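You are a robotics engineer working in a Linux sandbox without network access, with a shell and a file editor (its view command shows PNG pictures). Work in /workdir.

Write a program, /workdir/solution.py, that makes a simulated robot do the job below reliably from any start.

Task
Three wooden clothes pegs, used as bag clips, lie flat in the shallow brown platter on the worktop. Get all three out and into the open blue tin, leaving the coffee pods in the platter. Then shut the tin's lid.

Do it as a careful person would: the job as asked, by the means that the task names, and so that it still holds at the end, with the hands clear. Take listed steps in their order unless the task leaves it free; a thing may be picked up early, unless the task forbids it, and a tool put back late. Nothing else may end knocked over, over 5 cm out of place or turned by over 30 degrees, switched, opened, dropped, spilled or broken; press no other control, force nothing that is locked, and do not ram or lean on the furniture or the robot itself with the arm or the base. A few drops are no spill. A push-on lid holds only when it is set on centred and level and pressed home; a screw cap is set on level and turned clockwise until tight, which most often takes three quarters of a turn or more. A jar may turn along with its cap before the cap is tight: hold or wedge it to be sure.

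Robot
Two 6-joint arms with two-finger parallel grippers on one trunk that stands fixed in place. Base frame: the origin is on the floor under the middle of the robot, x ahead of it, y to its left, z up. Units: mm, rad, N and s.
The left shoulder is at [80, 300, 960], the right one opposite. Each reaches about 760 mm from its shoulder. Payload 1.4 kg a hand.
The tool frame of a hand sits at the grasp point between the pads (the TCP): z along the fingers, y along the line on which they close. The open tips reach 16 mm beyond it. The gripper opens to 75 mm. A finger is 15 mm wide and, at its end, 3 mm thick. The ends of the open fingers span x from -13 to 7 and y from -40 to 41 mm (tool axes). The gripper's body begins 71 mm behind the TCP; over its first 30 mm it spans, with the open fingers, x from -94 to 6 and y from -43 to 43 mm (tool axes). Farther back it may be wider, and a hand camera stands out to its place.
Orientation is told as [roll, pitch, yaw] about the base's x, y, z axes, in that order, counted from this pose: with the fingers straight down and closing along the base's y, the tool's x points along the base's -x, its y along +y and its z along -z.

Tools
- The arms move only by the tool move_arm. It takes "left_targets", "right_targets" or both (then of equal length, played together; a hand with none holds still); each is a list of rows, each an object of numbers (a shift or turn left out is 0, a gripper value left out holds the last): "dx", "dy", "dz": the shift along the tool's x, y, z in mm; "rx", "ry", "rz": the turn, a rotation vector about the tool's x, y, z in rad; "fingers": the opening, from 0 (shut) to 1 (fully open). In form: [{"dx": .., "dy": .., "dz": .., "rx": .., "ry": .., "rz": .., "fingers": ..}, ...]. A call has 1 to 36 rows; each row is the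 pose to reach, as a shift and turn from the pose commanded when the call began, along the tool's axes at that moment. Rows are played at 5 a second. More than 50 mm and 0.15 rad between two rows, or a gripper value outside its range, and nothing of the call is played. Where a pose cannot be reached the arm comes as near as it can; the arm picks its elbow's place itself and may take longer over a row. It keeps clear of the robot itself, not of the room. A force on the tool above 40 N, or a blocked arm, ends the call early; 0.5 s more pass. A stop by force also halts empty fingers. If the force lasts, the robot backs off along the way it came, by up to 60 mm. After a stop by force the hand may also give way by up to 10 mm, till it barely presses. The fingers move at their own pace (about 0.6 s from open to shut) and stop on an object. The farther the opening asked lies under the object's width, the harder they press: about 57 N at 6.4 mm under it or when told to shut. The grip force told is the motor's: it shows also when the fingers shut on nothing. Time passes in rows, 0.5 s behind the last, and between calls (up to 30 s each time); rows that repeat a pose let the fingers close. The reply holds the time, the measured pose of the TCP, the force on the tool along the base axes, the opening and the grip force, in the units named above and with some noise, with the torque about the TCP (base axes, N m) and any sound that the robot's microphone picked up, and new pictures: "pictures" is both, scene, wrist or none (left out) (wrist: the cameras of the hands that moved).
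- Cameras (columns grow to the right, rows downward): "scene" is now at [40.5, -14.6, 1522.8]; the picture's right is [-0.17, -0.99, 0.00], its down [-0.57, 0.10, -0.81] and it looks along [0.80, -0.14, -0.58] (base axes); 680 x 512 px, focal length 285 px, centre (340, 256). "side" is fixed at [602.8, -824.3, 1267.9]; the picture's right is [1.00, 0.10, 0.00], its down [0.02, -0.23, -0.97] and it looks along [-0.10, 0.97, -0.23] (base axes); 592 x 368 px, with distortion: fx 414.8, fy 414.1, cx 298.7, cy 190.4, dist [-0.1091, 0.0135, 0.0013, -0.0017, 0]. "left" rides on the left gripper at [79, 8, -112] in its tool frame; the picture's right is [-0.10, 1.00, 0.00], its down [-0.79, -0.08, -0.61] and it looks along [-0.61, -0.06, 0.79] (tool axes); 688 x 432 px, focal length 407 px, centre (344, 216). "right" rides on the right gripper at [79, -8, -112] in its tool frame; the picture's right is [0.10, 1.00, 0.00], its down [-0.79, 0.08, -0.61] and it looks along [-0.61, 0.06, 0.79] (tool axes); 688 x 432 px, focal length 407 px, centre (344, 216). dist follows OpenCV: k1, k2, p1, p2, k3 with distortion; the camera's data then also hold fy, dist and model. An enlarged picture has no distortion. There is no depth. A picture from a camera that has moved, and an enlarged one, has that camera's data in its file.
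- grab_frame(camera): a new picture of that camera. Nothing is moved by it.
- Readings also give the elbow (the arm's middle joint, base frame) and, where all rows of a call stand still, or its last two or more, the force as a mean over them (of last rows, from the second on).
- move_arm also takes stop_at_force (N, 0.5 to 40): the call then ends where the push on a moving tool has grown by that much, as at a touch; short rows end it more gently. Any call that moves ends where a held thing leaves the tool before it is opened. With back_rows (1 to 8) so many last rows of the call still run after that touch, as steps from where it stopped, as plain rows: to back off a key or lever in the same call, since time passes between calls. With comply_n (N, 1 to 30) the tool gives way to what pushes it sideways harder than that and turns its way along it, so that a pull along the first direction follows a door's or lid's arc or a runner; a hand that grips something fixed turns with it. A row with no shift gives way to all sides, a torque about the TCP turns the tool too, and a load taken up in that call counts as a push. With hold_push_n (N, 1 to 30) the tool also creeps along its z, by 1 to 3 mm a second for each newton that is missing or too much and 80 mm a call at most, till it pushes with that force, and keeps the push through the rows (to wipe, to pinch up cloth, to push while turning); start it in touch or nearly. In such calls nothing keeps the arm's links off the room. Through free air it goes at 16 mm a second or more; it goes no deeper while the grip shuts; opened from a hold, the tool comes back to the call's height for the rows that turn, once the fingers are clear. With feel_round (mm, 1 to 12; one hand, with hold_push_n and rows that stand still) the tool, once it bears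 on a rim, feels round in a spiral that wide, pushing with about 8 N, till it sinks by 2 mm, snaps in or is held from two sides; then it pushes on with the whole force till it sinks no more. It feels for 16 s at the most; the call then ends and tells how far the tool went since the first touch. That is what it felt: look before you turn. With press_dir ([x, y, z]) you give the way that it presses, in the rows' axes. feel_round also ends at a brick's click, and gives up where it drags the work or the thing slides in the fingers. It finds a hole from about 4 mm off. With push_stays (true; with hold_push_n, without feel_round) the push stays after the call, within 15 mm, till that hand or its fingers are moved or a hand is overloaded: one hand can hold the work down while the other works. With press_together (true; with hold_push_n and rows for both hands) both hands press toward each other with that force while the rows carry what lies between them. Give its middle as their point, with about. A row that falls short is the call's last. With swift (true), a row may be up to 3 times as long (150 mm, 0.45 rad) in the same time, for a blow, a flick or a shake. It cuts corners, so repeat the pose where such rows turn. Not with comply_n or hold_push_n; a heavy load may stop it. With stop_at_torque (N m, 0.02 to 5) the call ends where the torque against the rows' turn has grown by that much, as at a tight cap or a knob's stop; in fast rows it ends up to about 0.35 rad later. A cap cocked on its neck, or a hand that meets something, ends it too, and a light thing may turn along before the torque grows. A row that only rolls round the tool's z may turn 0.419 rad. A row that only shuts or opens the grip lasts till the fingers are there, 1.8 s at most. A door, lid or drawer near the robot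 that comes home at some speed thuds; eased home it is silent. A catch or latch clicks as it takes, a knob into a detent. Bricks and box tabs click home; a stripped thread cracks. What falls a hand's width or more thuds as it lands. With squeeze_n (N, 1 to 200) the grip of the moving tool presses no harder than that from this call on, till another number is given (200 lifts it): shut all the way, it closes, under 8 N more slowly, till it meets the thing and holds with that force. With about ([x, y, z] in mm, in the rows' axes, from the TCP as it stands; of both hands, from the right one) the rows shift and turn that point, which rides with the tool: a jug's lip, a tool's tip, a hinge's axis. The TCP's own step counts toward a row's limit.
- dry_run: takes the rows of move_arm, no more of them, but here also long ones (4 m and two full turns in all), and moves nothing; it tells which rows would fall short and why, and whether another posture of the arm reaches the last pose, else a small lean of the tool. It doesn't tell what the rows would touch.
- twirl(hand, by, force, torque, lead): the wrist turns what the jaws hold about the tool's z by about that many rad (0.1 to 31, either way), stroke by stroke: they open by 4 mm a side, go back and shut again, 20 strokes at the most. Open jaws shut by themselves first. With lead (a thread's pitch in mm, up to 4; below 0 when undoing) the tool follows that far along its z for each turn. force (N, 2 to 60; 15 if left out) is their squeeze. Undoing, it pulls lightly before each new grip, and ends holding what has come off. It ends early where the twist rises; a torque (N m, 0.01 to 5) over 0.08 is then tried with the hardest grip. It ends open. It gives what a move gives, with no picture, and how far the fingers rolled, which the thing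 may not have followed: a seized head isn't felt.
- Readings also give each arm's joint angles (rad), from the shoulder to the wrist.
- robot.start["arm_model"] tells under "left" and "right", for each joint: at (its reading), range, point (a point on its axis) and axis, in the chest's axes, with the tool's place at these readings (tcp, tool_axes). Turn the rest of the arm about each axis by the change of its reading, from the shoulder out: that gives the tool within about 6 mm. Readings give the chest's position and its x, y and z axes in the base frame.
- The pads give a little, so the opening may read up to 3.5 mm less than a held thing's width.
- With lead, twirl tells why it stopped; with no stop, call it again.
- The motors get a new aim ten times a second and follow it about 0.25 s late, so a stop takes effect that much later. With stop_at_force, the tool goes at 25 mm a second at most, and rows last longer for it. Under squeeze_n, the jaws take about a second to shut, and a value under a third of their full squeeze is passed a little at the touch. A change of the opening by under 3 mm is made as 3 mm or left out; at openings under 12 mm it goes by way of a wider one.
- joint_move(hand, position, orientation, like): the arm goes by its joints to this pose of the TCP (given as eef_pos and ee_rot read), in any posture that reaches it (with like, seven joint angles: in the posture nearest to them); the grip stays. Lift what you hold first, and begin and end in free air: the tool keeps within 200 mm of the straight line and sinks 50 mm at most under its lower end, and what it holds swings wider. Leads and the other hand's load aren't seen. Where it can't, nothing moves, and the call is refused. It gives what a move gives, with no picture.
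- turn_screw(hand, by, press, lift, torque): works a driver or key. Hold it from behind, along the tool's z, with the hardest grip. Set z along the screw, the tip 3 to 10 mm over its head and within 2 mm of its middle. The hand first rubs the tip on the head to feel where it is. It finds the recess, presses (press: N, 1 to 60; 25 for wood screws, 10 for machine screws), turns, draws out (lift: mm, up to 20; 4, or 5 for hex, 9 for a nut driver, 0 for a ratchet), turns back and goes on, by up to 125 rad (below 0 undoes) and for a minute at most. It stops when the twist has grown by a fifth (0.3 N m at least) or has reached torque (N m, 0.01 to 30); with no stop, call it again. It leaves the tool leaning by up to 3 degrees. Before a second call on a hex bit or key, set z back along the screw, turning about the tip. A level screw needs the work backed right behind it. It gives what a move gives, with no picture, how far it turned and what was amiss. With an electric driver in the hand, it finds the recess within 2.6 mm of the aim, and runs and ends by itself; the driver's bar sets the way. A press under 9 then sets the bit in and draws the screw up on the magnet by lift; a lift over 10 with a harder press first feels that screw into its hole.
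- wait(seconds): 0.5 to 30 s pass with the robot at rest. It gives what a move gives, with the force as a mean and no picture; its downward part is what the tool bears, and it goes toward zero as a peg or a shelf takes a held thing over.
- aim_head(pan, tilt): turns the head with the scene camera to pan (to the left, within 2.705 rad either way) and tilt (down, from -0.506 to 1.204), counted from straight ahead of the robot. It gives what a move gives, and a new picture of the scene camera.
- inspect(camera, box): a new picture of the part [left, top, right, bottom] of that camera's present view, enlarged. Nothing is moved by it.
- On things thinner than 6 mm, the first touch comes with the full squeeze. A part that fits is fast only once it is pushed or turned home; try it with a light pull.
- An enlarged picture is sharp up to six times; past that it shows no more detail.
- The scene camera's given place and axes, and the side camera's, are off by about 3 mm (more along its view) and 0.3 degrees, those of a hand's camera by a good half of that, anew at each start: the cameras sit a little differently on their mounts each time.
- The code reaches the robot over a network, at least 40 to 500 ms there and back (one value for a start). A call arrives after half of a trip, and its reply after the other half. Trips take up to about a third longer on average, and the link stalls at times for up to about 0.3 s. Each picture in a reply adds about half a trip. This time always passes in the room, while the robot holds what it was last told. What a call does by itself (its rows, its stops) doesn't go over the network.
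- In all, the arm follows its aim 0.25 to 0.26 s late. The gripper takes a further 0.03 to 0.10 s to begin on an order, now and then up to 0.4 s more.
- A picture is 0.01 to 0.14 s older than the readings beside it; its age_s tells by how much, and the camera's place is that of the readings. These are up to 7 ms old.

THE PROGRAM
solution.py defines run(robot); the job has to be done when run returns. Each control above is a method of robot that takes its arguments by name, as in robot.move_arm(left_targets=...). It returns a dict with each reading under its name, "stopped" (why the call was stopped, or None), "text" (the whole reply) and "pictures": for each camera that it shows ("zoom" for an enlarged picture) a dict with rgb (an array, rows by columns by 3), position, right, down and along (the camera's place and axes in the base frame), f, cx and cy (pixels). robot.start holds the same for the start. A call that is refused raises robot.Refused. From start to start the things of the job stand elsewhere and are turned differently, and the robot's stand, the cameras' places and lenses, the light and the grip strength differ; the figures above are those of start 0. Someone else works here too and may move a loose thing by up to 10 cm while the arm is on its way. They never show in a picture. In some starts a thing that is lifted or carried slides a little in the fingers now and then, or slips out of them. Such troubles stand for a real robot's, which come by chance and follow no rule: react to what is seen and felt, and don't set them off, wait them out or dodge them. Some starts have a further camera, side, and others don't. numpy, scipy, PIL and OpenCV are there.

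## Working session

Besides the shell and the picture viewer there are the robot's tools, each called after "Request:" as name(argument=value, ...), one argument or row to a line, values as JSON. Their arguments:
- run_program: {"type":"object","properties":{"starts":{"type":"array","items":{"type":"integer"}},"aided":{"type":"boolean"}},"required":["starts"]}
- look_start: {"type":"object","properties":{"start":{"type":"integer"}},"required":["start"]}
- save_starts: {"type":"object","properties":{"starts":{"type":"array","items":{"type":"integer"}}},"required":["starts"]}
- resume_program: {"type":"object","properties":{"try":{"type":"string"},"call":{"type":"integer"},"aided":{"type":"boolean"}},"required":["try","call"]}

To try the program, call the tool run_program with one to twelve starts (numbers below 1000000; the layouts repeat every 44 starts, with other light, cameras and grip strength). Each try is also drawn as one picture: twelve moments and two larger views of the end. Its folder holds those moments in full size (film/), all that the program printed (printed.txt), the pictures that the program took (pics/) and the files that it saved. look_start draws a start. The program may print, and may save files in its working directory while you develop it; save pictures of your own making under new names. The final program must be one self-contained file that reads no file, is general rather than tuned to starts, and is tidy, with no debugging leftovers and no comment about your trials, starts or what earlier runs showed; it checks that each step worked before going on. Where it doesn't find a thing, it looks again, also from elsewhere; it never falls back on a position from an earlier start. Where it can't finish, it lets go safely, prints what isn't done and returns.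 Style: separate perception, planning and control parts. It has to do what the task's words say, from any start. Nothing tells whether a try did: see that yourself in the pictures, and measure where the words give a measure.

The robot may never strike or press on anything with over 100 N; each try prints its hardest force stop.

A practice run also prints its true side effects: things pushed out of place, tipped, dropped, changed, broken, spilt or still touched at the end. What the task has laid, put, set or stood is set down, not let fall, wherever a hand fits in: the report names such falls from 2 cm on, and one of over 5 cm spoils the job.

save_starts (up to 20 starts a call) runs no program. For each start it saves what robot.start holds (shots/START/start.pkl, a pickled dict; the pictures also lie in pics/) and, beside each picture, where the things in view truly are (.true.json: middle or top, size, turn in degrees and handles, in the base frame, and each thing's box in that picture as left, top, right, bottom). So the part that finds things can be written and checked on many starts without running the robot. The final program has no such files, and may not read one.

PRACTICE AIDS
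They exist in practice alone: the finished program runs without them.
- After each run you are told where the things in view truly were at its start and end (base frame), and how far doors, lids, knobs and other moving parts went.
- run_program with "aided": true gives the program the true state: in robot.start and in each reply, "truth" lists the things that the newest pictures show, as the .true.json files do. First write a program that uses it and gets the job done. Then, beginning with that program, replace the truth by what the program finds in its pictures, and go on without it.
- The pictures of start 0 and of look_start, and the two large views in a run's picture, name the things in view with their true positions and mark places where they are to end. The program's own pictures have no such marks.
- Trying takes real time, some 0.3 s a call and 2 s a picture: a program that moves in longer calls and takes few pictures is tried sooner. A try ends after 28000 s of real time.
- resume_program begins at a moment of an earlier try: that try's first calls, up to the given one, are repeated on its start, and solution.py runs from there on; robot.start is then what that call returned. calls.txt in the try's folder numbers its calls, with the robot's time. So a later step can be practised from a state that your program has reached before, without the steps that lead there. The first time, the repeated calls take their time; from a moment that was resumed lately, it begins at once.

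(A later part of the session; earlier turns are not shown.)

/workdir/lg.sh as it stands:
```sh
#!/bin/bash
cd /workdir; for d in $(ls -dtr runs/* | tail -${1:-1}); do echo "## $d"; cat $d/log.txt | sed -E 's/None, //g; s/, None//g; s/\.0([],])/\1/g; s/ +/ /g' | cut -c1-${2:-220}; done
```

```bash
cd /workdir; ./lg.sh 2 170
```

```text
## runs/008_start13
at [ 0.3 -0.1 -0.3 0. -0. 0. ] [-7.7 -0.9 1. ]
 [([860, -130, 899], 0, 0)]
grip 7.4 [ 2.1 0.7 3.4 0. 0. -0. ] [-3.7 -0.8 1.3]
 [([860, -130, 899], 0, 0)]
mid 7.2 [10.4 -5.2 3.6 0. -0. -0. ] [7.8 1.4 1. ]
 [([804, -143, 899], -2, 0)]
end 7.0 [10.6 -6.7 3.3 0. -0. -0. ] [9.4 3.5 0.1]
 [([740, -145, 899], -3, 0)]
 [([686, -118, 891], -3, 0), ([681, -158, 891], -3, 0), ([710, -212, 891], 5, 0), ([740, -146, 899], -3, 0)]
right 38.80505083121503 True [ 691.5 -7.6 1061.4 1.3 0.4 1.3]
1 [ 2.8 0.1 -13.8] [10.1 2.4 1.1] 
 [([629, 82, 937], -133, 0), ([673, 40, 1040], 105.0)]
3 [ 4.2 -0.6 -14.1] [11.9 2.4 1.8] 
 [([629, 82, 937], -133, 0), ([659, 54, 1042], 80.2)]
5 [ 2.4 1.8 -9. ] [-6.1 -2.7 -2.9] 
 [([629, 82, 937], -133, 0), ([641, 71, 1033], 47.3)]
7 [ 2.2 2.3 -11.3] [-6.1 -4.5 -3.5] 
 [([629, 82, 937], -133, 0), ([630, 81, 1012], 15.4)]
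9 [1. 0.5 7.5] [3.5 0.3 1.7] 
 [([629, 82, 937], -133, 0), ([628, 83, 1003], 3.3)]
press [4.1 2.6 6.2] [ 1.1 1.9 -11.5] [3.3 1.6 2.9] 
press [5.6 3.6 5.7] [ -2. -0.2 -18.5] [7. 3.3 4.6] 
press [5. 3.1 5.8] [ -6. -3.2 -25.5] [5.8 3.4 3.6] 
press [3.6 2.2 5.3] [-10. -5.7 -32.5] [0.3 0.4 2.8] 
press [2.8 1.8 4.9] [-12.6 -7.4 -39.5] [6.5 3.8 5.1] 
press [1.5 0.8 4.4] [-14.5 -8.7 -46.5] [4.3 2.4 4.7] 
press [1.5 1.3 4.2] [-14.9 -8.9 -53.5] [5.4 4. 6.3] 
press [1.8 2. 4.2] [-15.5 -9.7 -60.5] [4.1 3.3 6.3] 
 [([629, 82, 937], -133, 0), ([628, 83, 1002], 2.0)]
 [([629, 82, 937], -133, 0), ([629, 83, 1002], 2.6)]
## runs/008_start17
at [0.3 0.5 0.5 0. 0. 0. ] [-1. -1.3 -0.1]
 [([539, 110, 937], 32, 0)]
grip 2.8 [ 0.1 -0. -1.2 0. -0. -0. ] [5. 4.3 2.8]
 [([538, 114, 940], 30, 3)]
mid 2.8 [ 1.4 6.7 -1. 0. 0. 0. ] [6.3 5.9 2.7]
 [([539, 73, 941], 30, 4)]
end 2.8 [ 2.6 5.5 -1.7 0. 0. 0. ] [7. 4.6 1.8]
 [([540, 21, 941], 30, 4)]
 [([705, -105, 891], 0, 0), ([539, 23, 937], 31, 0), ([702, -145, 891], 0, 0), ([734, -198, 891], 8, 0)]
at [ 0.1 0.6 1.1 -0. 0. 0. ] [-2.7 -1.2 -2.3]
 [([539, 23, 937], 31, 0)]
grip 2.8 [ 0. 1.4 1.7 -0. 0. 0. ] [-1.2 -0.9 -1.1]
 [([544, 17, 940], 30, 3)]
mid 2.8 [-2.4 -4.5 2.6 -0. -0. -0. ] [-11.3 -7.7 1. ]
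 [([542, 60, 939], 30, 2)]
end 2.8 [-2.4 -4. 3.2 -0. -0. -0. ] [-7.6 -7.5 -0.3]
 [([542, 110, 939], 30, 2)]
 [([705, -105, 891], 0, 0), ([542, 112, 937], 29, 0), ([702, -145, 891], 0, 0), ([734, -198, 891], 8, 0)]
at [ 0.6 0.3 -0.2 0. 0. 0. ] [-5.8 -4.1 -2.1]
 [([542, 112, 937], 29, 0)]
grip 2.8 [ 1.8 0.4 -0.4 0. 0. -0. ] [2.5 3.4 2.7]
 [([541, 115, 940], 30, 3)]
mid 2.8 [ 2.2 8.7 -0.3 0. 0. 0. ] [5.3 4.7 2.6]
 [([540, 76, 941], 30, 4)]
end 2.8 [ 3.1 7.9 -0.8 0. 0. 0. ] [6. 4.1 2.9]
 [([541, 24, 941], 30, 4)]
 [([705, -105, 891], 0, 0), ([540, 26, 937], 31, 0), ([702, -145, 891], 0, 0), ([734, -198, 891], 8, 0)]
left 2.5326874120239227 True [ 487.1 93.1 1050.1 1. -0. -0.6]
1 [ 0.3 -0.4 2.1] [-1.8 1.6 -0.9] 
 [([540, 26, 937], 31, 0), ([512, 74, 1041], 99.2)]
3 [ 1.7 -1. 3.1] [-9.1 4.9 -5.4] 
 [([540, 26, 937], 31, 0), ([526, 49, 1039], 63.1)]
5 [ 2.3 -1.1 4.8] [-9.4 5.7 -5.7] 
 [([540, 26, 937], 31, 0), ([536, 34, 1026], 35.5)]
7 [ 1.6 -1.7 5.6] [-8.3 4.9 -5.1] 
 [([540, 26, 937], 31, 0), ([540, 26, 1009], 11.4)]
9 [ 4. -2.6 21.3] [-9.2 7.1 -2.9] 
 [([542, 24, 939], 31, 2), ([544, 21, 1003], 2.4)]
press [ 6. -6.8 21.9] [ 1.8 -3.8 -5.8] [-10.1 6.7 -0.9] 
press [ 7.7 -7.7 21.7] [ -0.1 0.2 -12.8] [ 4.4 -1.3 8.2] 
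press [ 7.9 -6.9 21.9] [ -3.8 4.2 -19.8] [ 5.9 -3.5 9.5] 
press [ 7. -5.8 21.2] [ -7.7 8.2 -26.8] [ 2.7 -2.8 9.2] 
press [ 5.8 -4. 20.6] [-10.6 11.5 -33.8] [ 2.6 -3. 9.1] 
press [ 6.3 -4.6 20.2] [-12.4 12.9 -40.8] [ 1.8 -1.2 10.7] 
press [ 7. -5.4 19.6] [-14.7 14.9 -47.8] [ 1.8 -1.2 10.1] 
press [11. -6.4 20. ] [-17.7 17.8 -54.8] [ 2.9 -2.3 10.6] 
 [([542, 25, 937], 31, 0), ([542, 24, 1001], 1.7)]
 [([535, 31, 937], 30, 0), ([535, 30, 1002], 2.7)]
```

```bash
cd /workdir && ls && ls dev runs && cat dev/a_model.py
```

```text
dev
lg.sh
pics
runs
shots
solution.py
start0
summ.py
t_lid.py
t_plan.py
dev:
a_model.py
c_plan.py
common.py
d_hand.py
kin.py
x_main.py
x_truth.py

runs:
004_start3
005_start3
006_start15
006_start9
007_start30
007_start33
008_start13
008_start17
"""Put the three clothes pegs from the platter into the blue tin and shut its lid.

Parts: geometry (shapes and kinematics), perception (pictures to poses),
planning (poses to paths) and control (paths to motion, and the job itself).
Lengths are in mm and angles in rad, in the robot's base frame.
"""
from dataclasses import dataclass, field, replace

import cv2
import numpy as np
from scipy import ndimage
from scipy.spatial.transform import Rotation

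# =============================================================================
# Geometry
# =============================================================================

UP = np.array([0.0, 0.0, 1.0])
TOOL_DOWN = np.diag([-1.0, 1.0, -1.0])   # tool axes when the fingers point straight down
TIP = np.array([-1.0, 0.0, 16.0])        # middle of the fingertips, tool frame
FULL_OPENING = 75.0
WORKTOP_Z = 880.0
PEG_COUNT = 3


def wrap(angle):
    return (angle + np.pi) % (2 * np.pi) - np.pi


def heading(angle):
    """Level unit vector(s) at an angle from the x axis."""
    return np.stack([np.cos(angle), np.sin(angle), np.zeros_like(angle)], -1)


def turn(axis, angle):
    """Rotation matrices about the x (0), y (1) or z (2) axis."""
    angle = np.asarray(angle, float)
    i, j = (axis + 1) % 3, (axis + 2) % 3
    matrix = np.zeros(angle.shape + (3, 3))
    matrix[..., axis, axis] = 1.0
    matrix[..., i, i] = matrix[..., j, j] = np.cos(angle)
    matrix[..., j, i] = np.sin(angle)
    matrix[..., i, j] = -np.sin(angle)
    return matrix


def hinge(value):
    return np.maximum(value, 0.0)


def corner_distance(*gaps):
    """Signed distance to a convex corner, from the signed distances to its faces."""
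    return np.sqrt(sum(hinge(gap) ** 2 for gap in gaps)) + np.minimum(np.maximum.reduce(gaps), 0.0)


def box_distance(points, centre, axes, half):
    gaps = np.abs((points - centre) @ axes) - half
    return corner_distance(gaps[..., 0], gaps[..., 1], gaps[..., 2])


def minimise(residuals, start, probe, rounds=25):
    """Levenberg-Marquardt; residuals maps a batch of parameter rows to rows of residuals."""
    x = np.array(start, float)
    probe = np.broadcast_to(np.asarray(probe, float), x.shape)
    eye = np.eye(len(x))
    damping, cost = 1e-4, np.inf
    for _ in range(rounds):
        rows = residuals(np.vstack([x, x + eye * probe]))
        slopes = rows[1:] - rows[0]
        cost = rows[0] @ rows[0]
        dampings = damping * np.array([0.1, 1.0, 10.0, 100.0, 1e3, 1e4])
        steps = [np.linalg.solve(slopes @ slopes.T + d * eye, -slopes @ rows[0]) for d in dampings]
        trials = x + np.array(steps) * probe
        costs = (residuals(trials) ** 2).sum(1)
        best = np.argmin(costs)
        if costs[best] >= cost:
            break
        gain = cost - costs[best]
        x, cost, damping = trials[best], costs[best], max(dampings[best], 1e-8)
        if gain < 1e-3 * cost:
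            break
    return x, cost


@dataclass(frozen=True)
class Peg:
    centre: np.ndarray
    axes: np.ndarray            # columns: along, across, up

    HALF = np.array([36.0, 6.5, 5.0])

    @property
    def yaw(self):
        return np.arctan2(self.axes[1, 0], self.axes[0, 0])

    def distance(self, points):
        return box_distance(points, self.centre, self.axes, self.HALF)

    def outline(self):
        """Points along the four long edges."""
        grid = [(a, b, c) for a in np.linspace(-1, 1, 5) for b in (-1, 1) for c in (-1, 1)]
        return self.centre + (np.array(grid) * self.HALF) @ self.axes.T


@dataclass(frozen=True)
class Pod:
    xy: np.ndarray

    RADIUS = 20.0
    TOP = WORKTOP_Z + 29.0

    def distance(self, points):
        return corner_distance(np.linalg.norm(points[..., :2] - self.xy, axis=-1) - self.RADIUS,
                               points[..., 2] - self.TOP)


@dataclass(frozen=True)
class Platter:
    xy: np.ndarray

    RADIUS = 145.0
    FLAT_RADIUS = 97.0
    FLOOR = WORKTOP_Z + 6.0
    RIM = WORKTOP_Z + 38.0
    SLOPE = np.arctan2(RIM - FLOOR, RADIUS - FLAT_RADIUS)

    def radius_of(self, points):
        return np.linalg.norm(points[..., :2] - self.xy, axis=-1)

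    def surface(self, points):
        """Height of whatever a thing lies on there: the platter's inside or the worktop."""
        radius = self.radius_of(points)
        inside = self.FLOOR + hinge(radius - self.FLAT_RADIUS) * np.tan(self.SLOPE)
        return np.where(radius < self.RADIUS, inside, WORKTOP_Z)

    def wall_distance(self, points):
        """Distance to the sloping wall, a thin cone."""
        out, up = self.radius_of(points) - self.RADIUS, points[..., 2] - self.RIM
        along = out * np.cos(self.SLOPE) + up * np.sin(self.SLOPE)
        across = up * np.cos(self.SLOPE) - out * np.sin(self.SLOPE)
        return corner_distance(along, np.abs(across + 2.5) - 2.5)


@dataclass(frozen=True)
class Tin:
    xy: np.ndarray
    yaw: float                  # from the tin's middle toward its hinge
    lid: float                  # 0 is shut

    HALF = np.array([42.5, 47.5])
    ROUNDING = 7.0
    WALL = 2.0
    FLOOR = WORKTOP_Z + 3.0
    RIM = WORKTOP_Z + 115.0
    LID_OPEN = np.radians(105.0)
    LID_MIDDLE = np.array([46.5, 0.0, 4.0])     # lid frame: from the hinge, along it, outward
    LID_HALF = np.array([44.0, 48.5, 3.0])
    TAB_MIDDLE = np.array([97.0, 0.0, 4.0])
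    TAB_HALF = np.array([8.0, 18.0, 2.0])

    @property
    def pivot(self):
        return np.append(self.xy, self.RIM + 1.0) + 45.0 * heading(self.yaw)

    def lid_axes(self, angle=None):
        return turn(2, self.yaw + np.pi) @ turn(1, -(self.lid if angle is None else angle))

    def plan_distance(self, points):
        """Signed level distance to the outside of the walls."""
        gaps = np.abs((points[..., :2] - self.xy) @ turn(2, self.yaw)[:2, :2]) - self.HALF + self.ROUNDING
        return corner_distance(gaps[..., 0], gaps[..., 1]) - self.ROUNDING

    def solid_distance(self, points):
        return corner_distance(self.plan_distance(points), points[..., 2] - self.RIM)

    def well_distance(self, points):
        """Room round points that have to stay inside the walls or above them."""
        return corner_distance(-self.plan_distance(points) - self.WALL, points[..., 2] - self.RIM)

    def lid_distance(self, points, angle=None):
        local = (points - self.pivot) @ self.lid_axes(angle)
        return np.minimum(box_distance(local, self.LID_MIDDLE, np.eye(3), self.LID_HALF),
                          box_distance(local, self.TAB_MIDDLE, np.eye(3), self.TAB_HALF))


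@dataclass(frozen=True)
class Worktop:
    inward: np.ndarray          # level unit vector from the front edge toward the wall
    edge: float                 # where the front edge lies along it

    FREE_STRIP = 265.0          # appliances stand behind a strip this deep

    def depth(self, points):
        return points[..., :2] @ self.inward - self.edge


@dataclass(frozen=True)
class Scene:
    worktop: Worktop
    platter: Platter
    tin: Tin
    pegs: list = field(default_factory=list)
    pods: list = field(default_factory=list)

    def without(self, peg):
        return replace(self, pegs=[other for other in self.pegs if other is not peg])

    def ground_distance(self, points):
        in_platter = self.platter.radius_of(points) < Platter.FLAT_RADIUS + 8.0
        level = np.where(in_platter, Platter.FLOOR, WORKTOP_Z)
        return corner_distance(points[..., 2] - level, -self.worktop.depth(points))

    def appliance_distance(self, points):
        return corner_distance(Worktop.FREE_STRIP - self.worktop.depth(points),
                               Platter.RADIUS + 15.0 - self.platter.radius_of(points))

    def small_things_distance(self, points):
        distance = np.full(points.shape[:-1], 100.0)
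        low = points[..., 2] < Pod.TOP + 35.0
        if low.any() and (self.pegs or self.pods):
            distance[low] = np.minimum.reduce([thing.distance(points[low]) for thing in self.pegs + self.pods])
        return distance


def tool_pose(grip):
    """TCP and tool axes for rows of (fingertip x, y, z, azimuth, tilt, lean).

    The fingers are tilted from straight down toward the azimuth, about the line on which
    they close; lean raises that line from level.
    """
    grip = np.asarray(grip, float)
    axes = turn(2, grip[..., 3]) @ turn(0, grip[..., 5]) @ turn(1, -grip[..., 4]) @ TOOL_DOWN
    return grip[..., :3] - axes @ TIP, axes


def finger_points(opening):
    """Points on the outside of the two wedge-shaped fingers, tool frame."""
    slope = [(16, -8), (8, -15), (0, -22), (-8, -29), (-16, -36), (-24, -43), (-32, -51),
             (-40, -59), (-48, -70), (-54, -82), (-61, -101), (-71, -102), (-80, -102)]
    points = []
    for z, back in slope:
        outer = opening / 2 + 3.0 + 21.0 * min(1.0, (16.0 - z) / 68.0)
        for x in np.linspace(7.0, back, 2 + int((7.0 - back) / 45.0)):
            points += [(x, outer, z), (x, -outer, z)]
        if z > -60 and opening < 20.0:
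            points += [(7.0, 0.0, z), (back, 0.0, z)]
    return np.array(points)


def carried(points, tcp, axes):
    """Tool-frame points in the base frame, for one pose or a batch of them."""
    return tcp[..., None, :] + points @ np.swapaxes(axes, -1, -2)


def wrist_angles(axes, swivel):
    """Pitch from straight down, sideways swing and roll of a tool, in the arm's plane."""
    local = turn(2, -swivel) @ axes
    pitch = np.arctan2(local[..., 0, 2], -local[..., 2, 2])
    cos, sin = np.cos(pitch), np.sin(pitch)
    roll = np.arctan2(local[..., 0, 1] * cos + local[..., 2, 1] * sin,
                      -local[..., 0, 0] * cos - local[..., 2, 0] * sin)
    return pitch, np.arcsin(np.clip(local[..., 1, 2], -1.0, 1.0)), roll


class ArmModel:
    """Closed-form kinematics of one arm, and balls that cover its hand, wrist and forearm.

    A stance is a row (fingertip x, y, z, pitch, swing, roll) that tells where the hand truly is.
    shift and twist hold how far the true hand was last seen from where the motors read it.
    """

    def __init__(self, start, hand):
        model = start["arm_model"][hand]
        chest, chest_axes = np.array(start["chest position"]), np.array(start["chest axes"])
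        points = chest + np.array(model["point"]) @ chest_axes
        roll_axis = np.array(model["axis"][6]) @ chest_axes
        tcp = chest + np.array(model["tcp"]) @ chest_axes
        wrist = points[6] + roll_axis * ((points[5] - points[6]) @ roll_axis)
        upper, fore = points[3] - points[1], points[4] - points[3]
        self.hand = hand
        self.side = 1.0 if hand == "left" else -1.0
        self.shift, self.twist = np.zeros(3), np.eye(3)
        self.base = np.append(points[0][:2], points[1][2])
        self.offset = np.linalg.norm(points[1] - self.base)
        self.upper, self.fore = np.linalg.norm(upper), np.linalg.norm(fore)
        self.link = np.linalg.norm(wrist - points[4])
        self.wrist = np.array(model["tool_axes"]) @ chest_axes @ (wrist - tcp)
        self.crank = model["at"][3] - np.arccos(upper @ fore / self.upper / self.fore)
        ranges = np.array(model["range"])[[1, 3, 4, 5, 6]]
        ranges[3] -= ranges[3].mean()
        self.low, self.high = ranges.T
        plate = [(x, y, -91, 11) for x in (-83, -57, -31, -5) for y in (-32, -11, 11, 32)
                 if x in (-83, -5) or abs(y) > 20]
        motor = [(-44, 0, -120, 30), (-44, 0, -143, 32), (-87, 0, -112, 20), (*self.wrist, 46)]
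        camera = [(x, self.side * x / 10, -122, 8) for x in (-4, 14, 32, 50, 66)] + [(86, self.side * 9, -122, 20)]
        self.balls = np.array(plate + motor + camera, float)
        self.radii = np.append(self.balls[:, 3], [44.0, 40.0, 40.0, 40.0, 40.0])

    def bearing(self, point):
        return np.arctan2(point[..., 1] - self.base[1], point[..., 0] - self.base[0])

    def pose(self, stance):
        stance = np.asarray(stance, float)
        axes = (turn(2, self.bearing(stance)) @ turn(1, -stance[..., 3]) @ turn(0, stance[..., 4])
                @ TOOL_DOWN @ turn(2, stance[..., 5]))
        return stance[..., :3] - axes @ TIP, axes

    def stance(self, tcp, axes):
        tip = tcp + axes @ TIP
        return np.concatenate([tip, np.stack(wrist_angles(axes, self.bearing(tip)), -1)], -1)

    def as_read(self, tcp, axes):
        read = self.twist.T @ axes
        return tcp + (axes - read) @ TIP - self.shift, read

    def as_true(self, tcp, axes):
        true = self.twist @ axes
        return tcp + (axes - true) @ TIP + self.shift, true

    def posture(self, tcp, axes):
        """Room to the joints' ends and to full stretch (about mm at the hand), and the balls' middles."""
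        read_tcp, read_axes = self.as_read(tcp, axes)
        wrist = read_tcp + read_axes @ self.wrist
        swivel = self.bearing(wrist)
        pitch, swing, roll = wrist_angles(read_axes, swivel)
        out = np.linalg.norm((wrist - self.base)[..., :2], axis=-1) - self.offset - self.link * np.sin(pitch)
        up = wrist[..., 2] - self.base[2] + self.link * np.cos(pitch)
        span = np.hypot(out, up)
        bend = np.arccos(np.clip((span ** 2 - self.upper ** 2 - self.fore ** 2) / (2 * self.upper * self.fore), -1, 1))
        shoulder = np.arctan2(out, up) - np.arctan2(self.fore * np.sin(bend), self.upper + self.fore * np.cos(bend))
        elbow = bend + self.crank
        joints = np.stack([shoulder, elbow, np.pi - pitch - shoulder - elbow, swing, roll], -1)
        room = np.concatenate([np.minimum(joints - self.low, self.high - joints) * 150.0,
                               (self.upper + self.fore - span)[..., None]], -1)
        share = np.linspace(0.0, 0.8, 5)
        level = out[..., None] + (self.upper * np.sin(shoulder) - out)[..., None] * share
        height = up[..., None] + (self.upper * np.cos(shoulder) - up)[..., None] * share
        forearm = self.base + heading(swivel)[..., None, :] * (self.offset + level)[..., None] + UP * height[..., None]
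        return room, np.concatenate([carried(self.balls[:, :3], tcp, axes), forearm], -2)
```

```bash
cd /workdir && cat dev/c_plan.py
```

```text
# =============================================================================
# Planning
# =============================================================================

STANCE_PROBE = np.array([0.5, 0.5, 0.5, 0.004, 0.004, 0.004])
STANCE_SCALE = np.array([1.0, 1.0, 1.0, 120.0, 120.0, 70.0])    # mm of travel that a unit is worth
JOINT_ROOM = 12.0
BODY_ROOM = 16.0
GRASP_OPENING = 34.0
RELEASE_OPENING = 21.0
WALL_OPENING = 34.0
VIEW_HEIGHT = 58.0
LID_STANDOFF = 26.0
LID_PRESS_SPOT = np.array([64.0, 0.0])      # from the hinge, and along it


@dataclass(frozen=True)
class Plan:
    stances: np.ndarray
    cost: float
    sound: bool                 # within reach and clear of everything
    held: Peg = None            # the peg as it will sit in the hand, tool frame
    drop: float = 0.0


def blend(stances, parts):
    """Cut each leg between stances into equal parts."""
    share = (np.arange(parts) / parts)[:, None]
    legs = stances[..., :-1, None, :] + np.diff(stances, axis=-2)[..., None, :] * share
    return np.concatenate([legs.reshape(stances.shape[:-2] + (-1, 6)), stances[..., -1:, :]], -2)


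def flatten(*parts):
    return np.concatenate([np.reshape(part, (len(part), -1)) for part in parts], 1)


def body_room(arm, scene, tcp, axes, lid=None):
    """Room at the joints, and round the hand's body, camera and forearm."""
    joints, balls = arm.posture(tcp, axes)
    distance = np.minimum.reduce([
        scene.ground_distance(balls), scene.platter.wall_distance(balls), scene.appliance_distance(balls),
        scene.small_things_distance(balls), scene.tin.solid_distance(balls), scene.tin.lid_distance(balls, lid)])
    return joints, distance - arm.radii


def body_strain(joints, body):
    return flatten(3.0 * hinge(JOINT_ROOM - joints), hinge(BODY_ROOM - body))


def body_is_clear(joints, body):
    return joints.min() > 0.5 * JOINT_ROOM and body.min() > 0.4 * BODY_ROOM


def furniture_distance(scene, points):
    return np.minimum.reduce([scene.tin.solid_distance(points), scene.tin.lid_distance(points),
                              scene.appliance_distance(points)])


def best_of(residuals, seeds, probe, tries):
    """Refine the most promising seeds and give the best result."""
    costs = np.concatenate([(residuals(batch) ** 2).sum(1) for batch in np.array_split(seeds, 1 + len(seeds) // 100)])
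    return min((minimise(residuals, seeds[index], probe) for index in np.argsort(costs)[:tries]), key=lambda r: r[1])


def plan_grasp(arm, scene, peg, hold, seed=None):
    """From a viewing stance down to a grasp about `hold` mm ahead of the peg's middle.

    Parameters: hold, azimuth, tilt, lean, and the viewing stance's set-back and tilt.
    """
    others = scene.without(peg)
    fingers, toes = finger_points(GRASP_OPENING), finger_points(GRASP_OPENING)[:4]

    def mismatch(x):
        return wrap(2.0 * (x[:, 1] - peg.yaw)) / 2.0

    def grips(x):
        spot = peg.centre + heading(x[:, 1] - mismatch(x)) * x[:, :1]
        low = np.column_stack([spot, x[:, 1:4]])
        toe = carried(toes, *tool_pose(low))
        low[:, 2] += (peg.centre[2] - Peg.HALF[2] - toe[..., 2]).max(1)
        high = low.copy()
        high[:, :3] += UP * VIEW_HEIGHT - heading(x[:, 1]) * x[:, 4:5]
        high[:, 4] = x[:, 5]
        return np.stack([high, low], 1)

    def rooms(x):
        tcp, axes = tool_pose(blend(grips(x), 3))
        points = carried(fingers, tcp, axes)
        return (*body_room(arm, scene, tcp, axes), furniture_distance(scene, points),
                others.small_things_distance(points), scene.platter.wall_distance(points))

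    def residuals(x):
        joints, body, furniture, neighbours, wall = rooms(x)
        return flatten(body_strain(joints, body), hinge(BODY_ROOM - furniture), hinge(6.0 - neighbours),
                       hinge(2.0 - wall), 0.5 * (x[:, 0] - hold), 3.0 * hinge(np.abs(x[:, 0]) - 21.0),
                       10.0 * mismatch(x), 60.0 * hinge(np.abs(mismatch(x)) - 0.3), 70.0 * x[:, 3],
                       8.0 * (x[:, 2] - 0.7), 0.05 * (x[:, 4] - 15.0), 10.0 * (x[:, 5] - x[:, 2]))

    seeds = np.array([(hold, peg.yaw + flip + skew, tilt, 0.0, 30.0, tilt) for flip in (0.0, np.pi)
                      for skew in (-0.4, 0.0, 0.4) for tilt in (-0.7, -0.3, 0.1, 0.4, 0.6, 0.8)])
    x, cost = best_of(residuals, seeds, (0.5, 0.004, 0.004, 0.004, 0.5, 0.004), 2)
    joints, body, furniture, neighbours, wall = rooms(x[None])
    tcp, axes = tool_pose(grips(x[None])[0])
    lying = turn(2, x[1]) @ turn(0, x[3])
    middle = np.append((tcp[1] + axes[1] @ TIP)[:2], peg.centre[2]) - lying[:, 0] * x[0]
    sound = (body_is_clear(joints, body) and furniture.min() > 6.0 and neighbours.min() > 0.0 and wall.min() > -4.0
             and abs(mismatch(x[None])[0]) < 0.55 and abs(x[3]) < 0.22 and abs(x[0]) < 25.0)
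    plan = Plan(arm.stance(tcp, axes), cost, sound, Peg((middle - tcp[1]) @ axes[1], axes[1].T @ lying))
    plan.__dict__['dbg'] = (x, np.degrees(mismatch(x[None])[0]), [r.min() for r in rooms(x[None])])
    return plan


def plan_release(arm, scene, held, seed=None):
    """From above the tin down into it, so that the held peg ends as low as the hand allows."""
    tin = scene.tin
    fingers, outline = finger_points(RELEASE_OPENING), held.outline()

    def rooms(x):
        tcp, axes = arm.pose(blend(x.reshape(-1, 3, 6), 3))
        finger, peg = carried(fingers, tcp, axes), carried(outline, tcp, axes)
        return (*body_room(arm, scene, tcp, axes),
                np.minimum(tin.well_distance(finger), tin.lid_distance(finger)),
                np.minimum(tin.well_distance(peg), tin.lid_distance(peg)), peg[..., 2])

    def residuals(x):
        keys = x.reshape(-1, 3, 6)
        joints, body, finger, peg, heights = rooms(x)
        drop = heights[:, -1].mean(1) - Tin.FLOOR - Peg.HALF[2]
        return flatten(body_strain(joints, body + 4.0), hinge(7.0 - finger), 0.8 * hinge(13.0 - peg),
                       2.0 * hinge(Tin.RIM + 16.0 - heights[:, 0].min(1)), hinge(Tin.FLOOR + 6.0 - heights[:, -1].min(1)),
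                       0.25 * hinge(drop), hinge(drop - 36.0), 0.2 * (keys[:, 1, 2] - keys[:, ::2, 2].mean(1)),
                       0.05 * np.diff(keys, axis=1) * STANCE_SCALE * (1, 1, 0.3, 1, 1, 1), 3.0 * keys[..., 4])

    if seed is None:
        out = heading(arm.bearing(tin.xy))[:2]
        seeds = np.array([np.concatenate([(*(tin.xy + out * shift), Tin.RIM + rise, pitch + 0.002 * rise, swing, roll)
                                          for rise in (35.0, -15.0, -65.0)])
                          for roll in np.linspace(-1.9, 1.9, 9) for pitch in (0.3, 0.5, 0.7)
                          for swing in (-0.3, 0.0, 0.3) for shift in (-15.0, 15.0)])
        x, cost = best_of(residuals, seeds, np.tile(STANCE_PROBE, 3), 4)
    else:
        x, cost = minimise(residuals, seed.ravel(), np.tile(STANCE_PROBE, 3))
    joints, body, finger, peg, heights = rooms(x[None])
    drop = heights[0, -1].mean() - Tin.FLOOR - Peg.HALF[2]
    sound = body_is_clear(joints, body) and finger.min() > 2.0 and peg.min() > 6.0 and drop < 43.0
    plan = Plan(x.reshape(3, 6), cost, sound, held, drop)
    plan.__dict__['dbg'] = (heights[0,-1].min()-Tin.FLOOR, [r.min() for r in rooms(x[None])[:4]])
    return plan


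def plan_transit(arm, scene, begin, end, opening, held=None):
    """A path through free air by way of two stances; a held peg stays over the worktop."""
    points = finger_points(opening)
    if held is not None:
        points = np.vstack([points, held.outline()])

    def stances(x):
        ends = np.broadcast_to(np.array([begin, end]), (len(x), 2, 6))
        return np.concatenate([ends[:, :1], x.reshape(-1, 2, 6), ends[:, 1:]], 1)

    def rooms(path):
        tcp, axes = arm.pose(path)
        outer = carried(points, tcp, axes)
        return (*body_room(arm, scene, tcp, axes),
                np.minimum.reduce([furniture_distance(scene, outer), scene.ground_distance(outer),
                                   scene.platter.wall_distance(outer), scene.small_things_distance(outer)]))

    def residuals(x):
        keys = stances(x)
        path = blend(keys, 6)[:, 1:-1]
        joints, body, outer = rooms(path)
        overhang = hinge(50.0 - scene.worktop.depth(path)) * (held is not None)
        return flatten(body_strain(joints, body - 10.0), hinge(24.0 - outer), 0.1 * overhang,
                       hinge(200.0 - np.linalg.norm(path[..., :2] - arm.base[:2], axis=-1)),
                       0.03 * np.diff(keys, axis=1) * STANCE_SCALE)

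    straight = blend(np.array([begin, end]), 3)[1:3]
    random = np.random.default_rng(0)
    detours = random.normal(size=(160, 1, 6)) * (70, 70, 0, 0.2, 0.2, 0.3) + random.normal(size=(160, 2, 6)) * (40, 40, 0, 0, 0, 0)
    detours[..., 2:4] += random.uniform(size=(160, 1, 1)) * (170.0, 0.5)
    seeds = np.concatenate([straight[None], straight + detours]).reshape(-1, 12)
    x, cost = best_of(residuals, seeds, np.tile(STANCE_PROBE, 2), 3)
    keys = stances(x[None])[0]
    sound = all(room.min() > min(least, room[[0, -1]].min() - 2.0)
                for room, least in zip(rooms(blend(keys, 20)), (5.0, 8.0, 8.0)))
    return Plan(keys, cost, sound, held)


def rest_stance(arm):
    """Drawn back beside the trunk, out of the head camera's view of the worktop."""
    return np.array([*(arm.base[:2] + (200.0, arm.side * 110.0)), WORKTOP_Z + 150.0, 0.35, 0.0, 0.0])


def plan_shutting(arm, scene):
    """Shut fingertips come up behind the lid and follow its arc down onto the tin.

    Parameters: the wrist's angles at the start, half way and the end, and where the tips touch at the start.
    """
    tin, fingers = scene.tin, finger_points(0.0)
    toes = fingers[:, 2] >= 8.0
    margins = np.minimum(0.2 * (8.0 - fingers[:, 2]), 8.0)
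    shares = np.append(0.0, np.linspace(0.0, 1.0, 9))
    angles, frames = tin.lid * (1.0 - shares), tin.lid_axes(tin.lid * (1.0 - shares))
    weights = np.column_stack([np.interp(shares, (0.0, 0.5, 1.0), column) for column in np.eye(3)])
    standoff = np.append(LID_STANDOFF, np.zeros(9))

    def stances(x):
        spot = x[:, None, 9:] + (LID_PRESS_SPOT - x[:, None, 9:]) * shares[:, None]
        local = np.concatenate([spot, np.full(spot.shape[:2] + (1,), Tin.LID_MIDDLE[2] + Tin.LID_HALF[2])], -1)
        rows = np.concatenate([tin.pivot + (frames @ local[..., None])[..., 0], weights @ x[:, :9].reshape(-1, 3, 3)], -1)
        beyond = ((carried(fingers[toes], *arm.pose(rows)) - rows[..., None, :3]) * frames[:, None, :, 2]).sum(-1)
        rows[..., :3] += (standoff - beyond.min(-1))[..., None] * frames[:, :, 2]
        return rows

    def rooms(x):
        tcp, axes = arm.pose(stances(x))
        points = carried(fingers, tcp, axes)
        behind = box_distance((points - tin.pivot) @ frames, Tin.LID_MIDDLE - 12.0 * UP, np.eye(3), Tin.LID_HALF + 12.0 * UP)
        return (*body_room(arm, scene, tcp, axes, angles), np.minimum(behind, tin.lid_distance(points, angles)),
                np.minimum(tin.solid_distance(points), scene.appliance_distance(points)))

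    def residuals(x):
        joints, body, lid, others = rooms(x)
        wrist = x[:, :9].reshape(-1, 3, 3)
        return flatten(body_strain(joints, body), 0.6 * hinge(margins - lid), hinge(margins - others),
                       3.0 * np.diff(wrist, axis=1), 6.0 * wrist[:, 2, 1], 4.0 * (wrist[:, 2, 0] - 0.35), wrist[:, 2, 2],
                       0.25 * (x[:, 9] - 66.0), 0.12 * x[:, 10], hinge(np.abs(x[:, 10]) - 28.0), hinge(50.0 - x[:, 9]))

    seeds = np.array([(pitch, swing, roll, pitch, 0.7 * swing, roll, 0.8 * pitch, 0.4 * swing, roll, 66.0, 0.0)
                      for pitch in (0.3, 0.6, 0.9, 1.2) for swing in np.linspace(-1.2, 1.2, 7)
                      for roll in np.linspace(-1.8, 1.8, 7)])
    x, cost = best_of(residuals, seeds, [0.004] * 9 + [0.5] * 2, 5)
    joints, body, lid, others = rooms(x[None])
    sound = body_is_clear(joints, body) and lid.min() > -5.0 and others.min() > -2.0
    plan = Plan(stances(x[None])[0], cost, sound)
    plan.__dict__['dbg'] = (x, [r.min() for r in rooms(x[None])])
    return plan


def shifted(scene, name, shift):
    """The scene after the tin, or the platter with all that lies in it, has slid along the worktop."""
    if name == "tin":
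        return replace(scene, tin=replace(scene.tin, xy=scene.tin.xy + shift))
    pegs = [replace(peg, centre=peg.centre + np.append(shift, 0.0) * (scene.platter.radius_of(peg.centre) < Platter.RADIUS))
            for peg in scene.pegs]
    return replace(scene, platter=Platter(scene.platter.xy + shift), pegs=pegs, pods=[Pod(pod.xy + shift) for pod in scene.pods])


def wall_hold(scene, name, where):
    """A place on the edge of the tin or platter, the wall's normal there, and the way down the wall."""
    if name == "tin":
        side = np.round(where / (np.pi / 2))
        normal = heading(scene.tin.yaw + side * np.pi / 2)
        edge = (np.append(scene.tin.xy, Tin.RIM) + normal * (Tin.HALF[side.astype(int) % 2] - 1.0)[:, None]
                + np.cross(UP, normal) * 40.0 * (where - side * np.pi / 2)[:, None])
        return edge, normal, np.broadcast_to(-UP, normal.shape)
    out, sin, cos = heading(where), np.sin(Platter.SLOPE), np.cos(Platter.SLOPE)
    return np.append(scene.platter.xy, Platter.RIM - 2.5) + out * Platter.RADIUS, UP * cos - out * sin, -out * cos - UP * sin


def plan_slide(arm, scene, name, shift):
    """Pinch the wall of the tin or platter and slide it: approach, hold, half way, arrival, retreat.

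    Parameters: where round the edge, the fingers' slant along the wall, and which finger is outside.
    """
    fingers = finger_points(WALL_OPENING)
    shares, backs = np.array([0.0, 0.0, 0.5, 1.0, 1.0]), np.array([-24.0, 20.0, 20.0, 20.0, -24.0])
    scenes = [shifted(scene, name, shift * share) for share in shares]

    def poses(x):
        edge, normal, down = wall_hold(scene, name, x[:, 0])
        along = down * np.cos(x[:, 1:2]) + np.cross(normal, down) * np.sin(x[:, 1:2])
        across = normal * np.sign(x[:, 2:3])
        axes = np.stack([np.cross(across, along), across, along], -1)
        way = (along + down) / ((along + down) * down).sum(-1, keepdims=True)
        tips = edge[:, None] + np.append(shift, 0.0) * shares[:, None] + way[:, None] * backs[:, None]
        axes = np.repeat(axes[:, None], len(shares), 1)
        return tips - axes @ TIP, axes

    def rooms(x):
        tcp, axes = poses(x)
        found = []
        for index, now in enumerate(scenes):
            points = carried(fingers, tcp[:, index], axes[:, index])
            walls = np.maximum(now.tin.solid_distance(points), now.tin.well_distance(points) if name == "tin" else -np.inf)
            found.append((*body_room(arm, now, tcp[:, index], axes[:, index]), np.minimum.reduce([
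                walls, now.tin.lid_distance(points), now.platter.wall_distance(points), now.appliance_distance(points),
                now.small_things_distance(points), now.ground_distance(points) + 8.0])))
        return [np.stack(part, 1) for part in zip(*found)]

    def residuals(x):
        joints, body, finger = rooms(x)
        if name == "tin":
            aim = 12.0 * (wrap(4.0 * x[:, 0]) / 4.0) + 50.0 * hinge(np.cos(x[:, 0]) - 0.7)
        else:
            aim = 8.0 * np.sin(x[:, 0] - np.arctan2(shift[1], shift[0]))
        return flatten(body_strain(joints, body), hinge(11.0 - finger), aim, 5.0 * x[:, 1], 40.0 * hinge(np.abs(x[:, 1]) - 0.9))

    places = np.arange(1, 4) * np.pi / 2 if name == "tin" else np.linspace(-np.pi, np.pi, 24, endpoint=False)
    seeds = np.array([(where, slant, outside) for where in places for slant in np.linspace(-0.9, 0.9, 7) for outside in (-1, 1)])
    x, cost = best_of(residuals, seeds, 0.004, 3)
    joints, body, finger = rooms(x[None])
    tcp, axes = poses(x[None])
    plan = Plan(arm.stance(tcp[0], axes[0]), cost, body_is_clear(joints, body) and finger.min() > 3.0)
    plan.__dict__['dbg'] = (x, [r.min() for r in rooms(x[None])])
    return plan
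```

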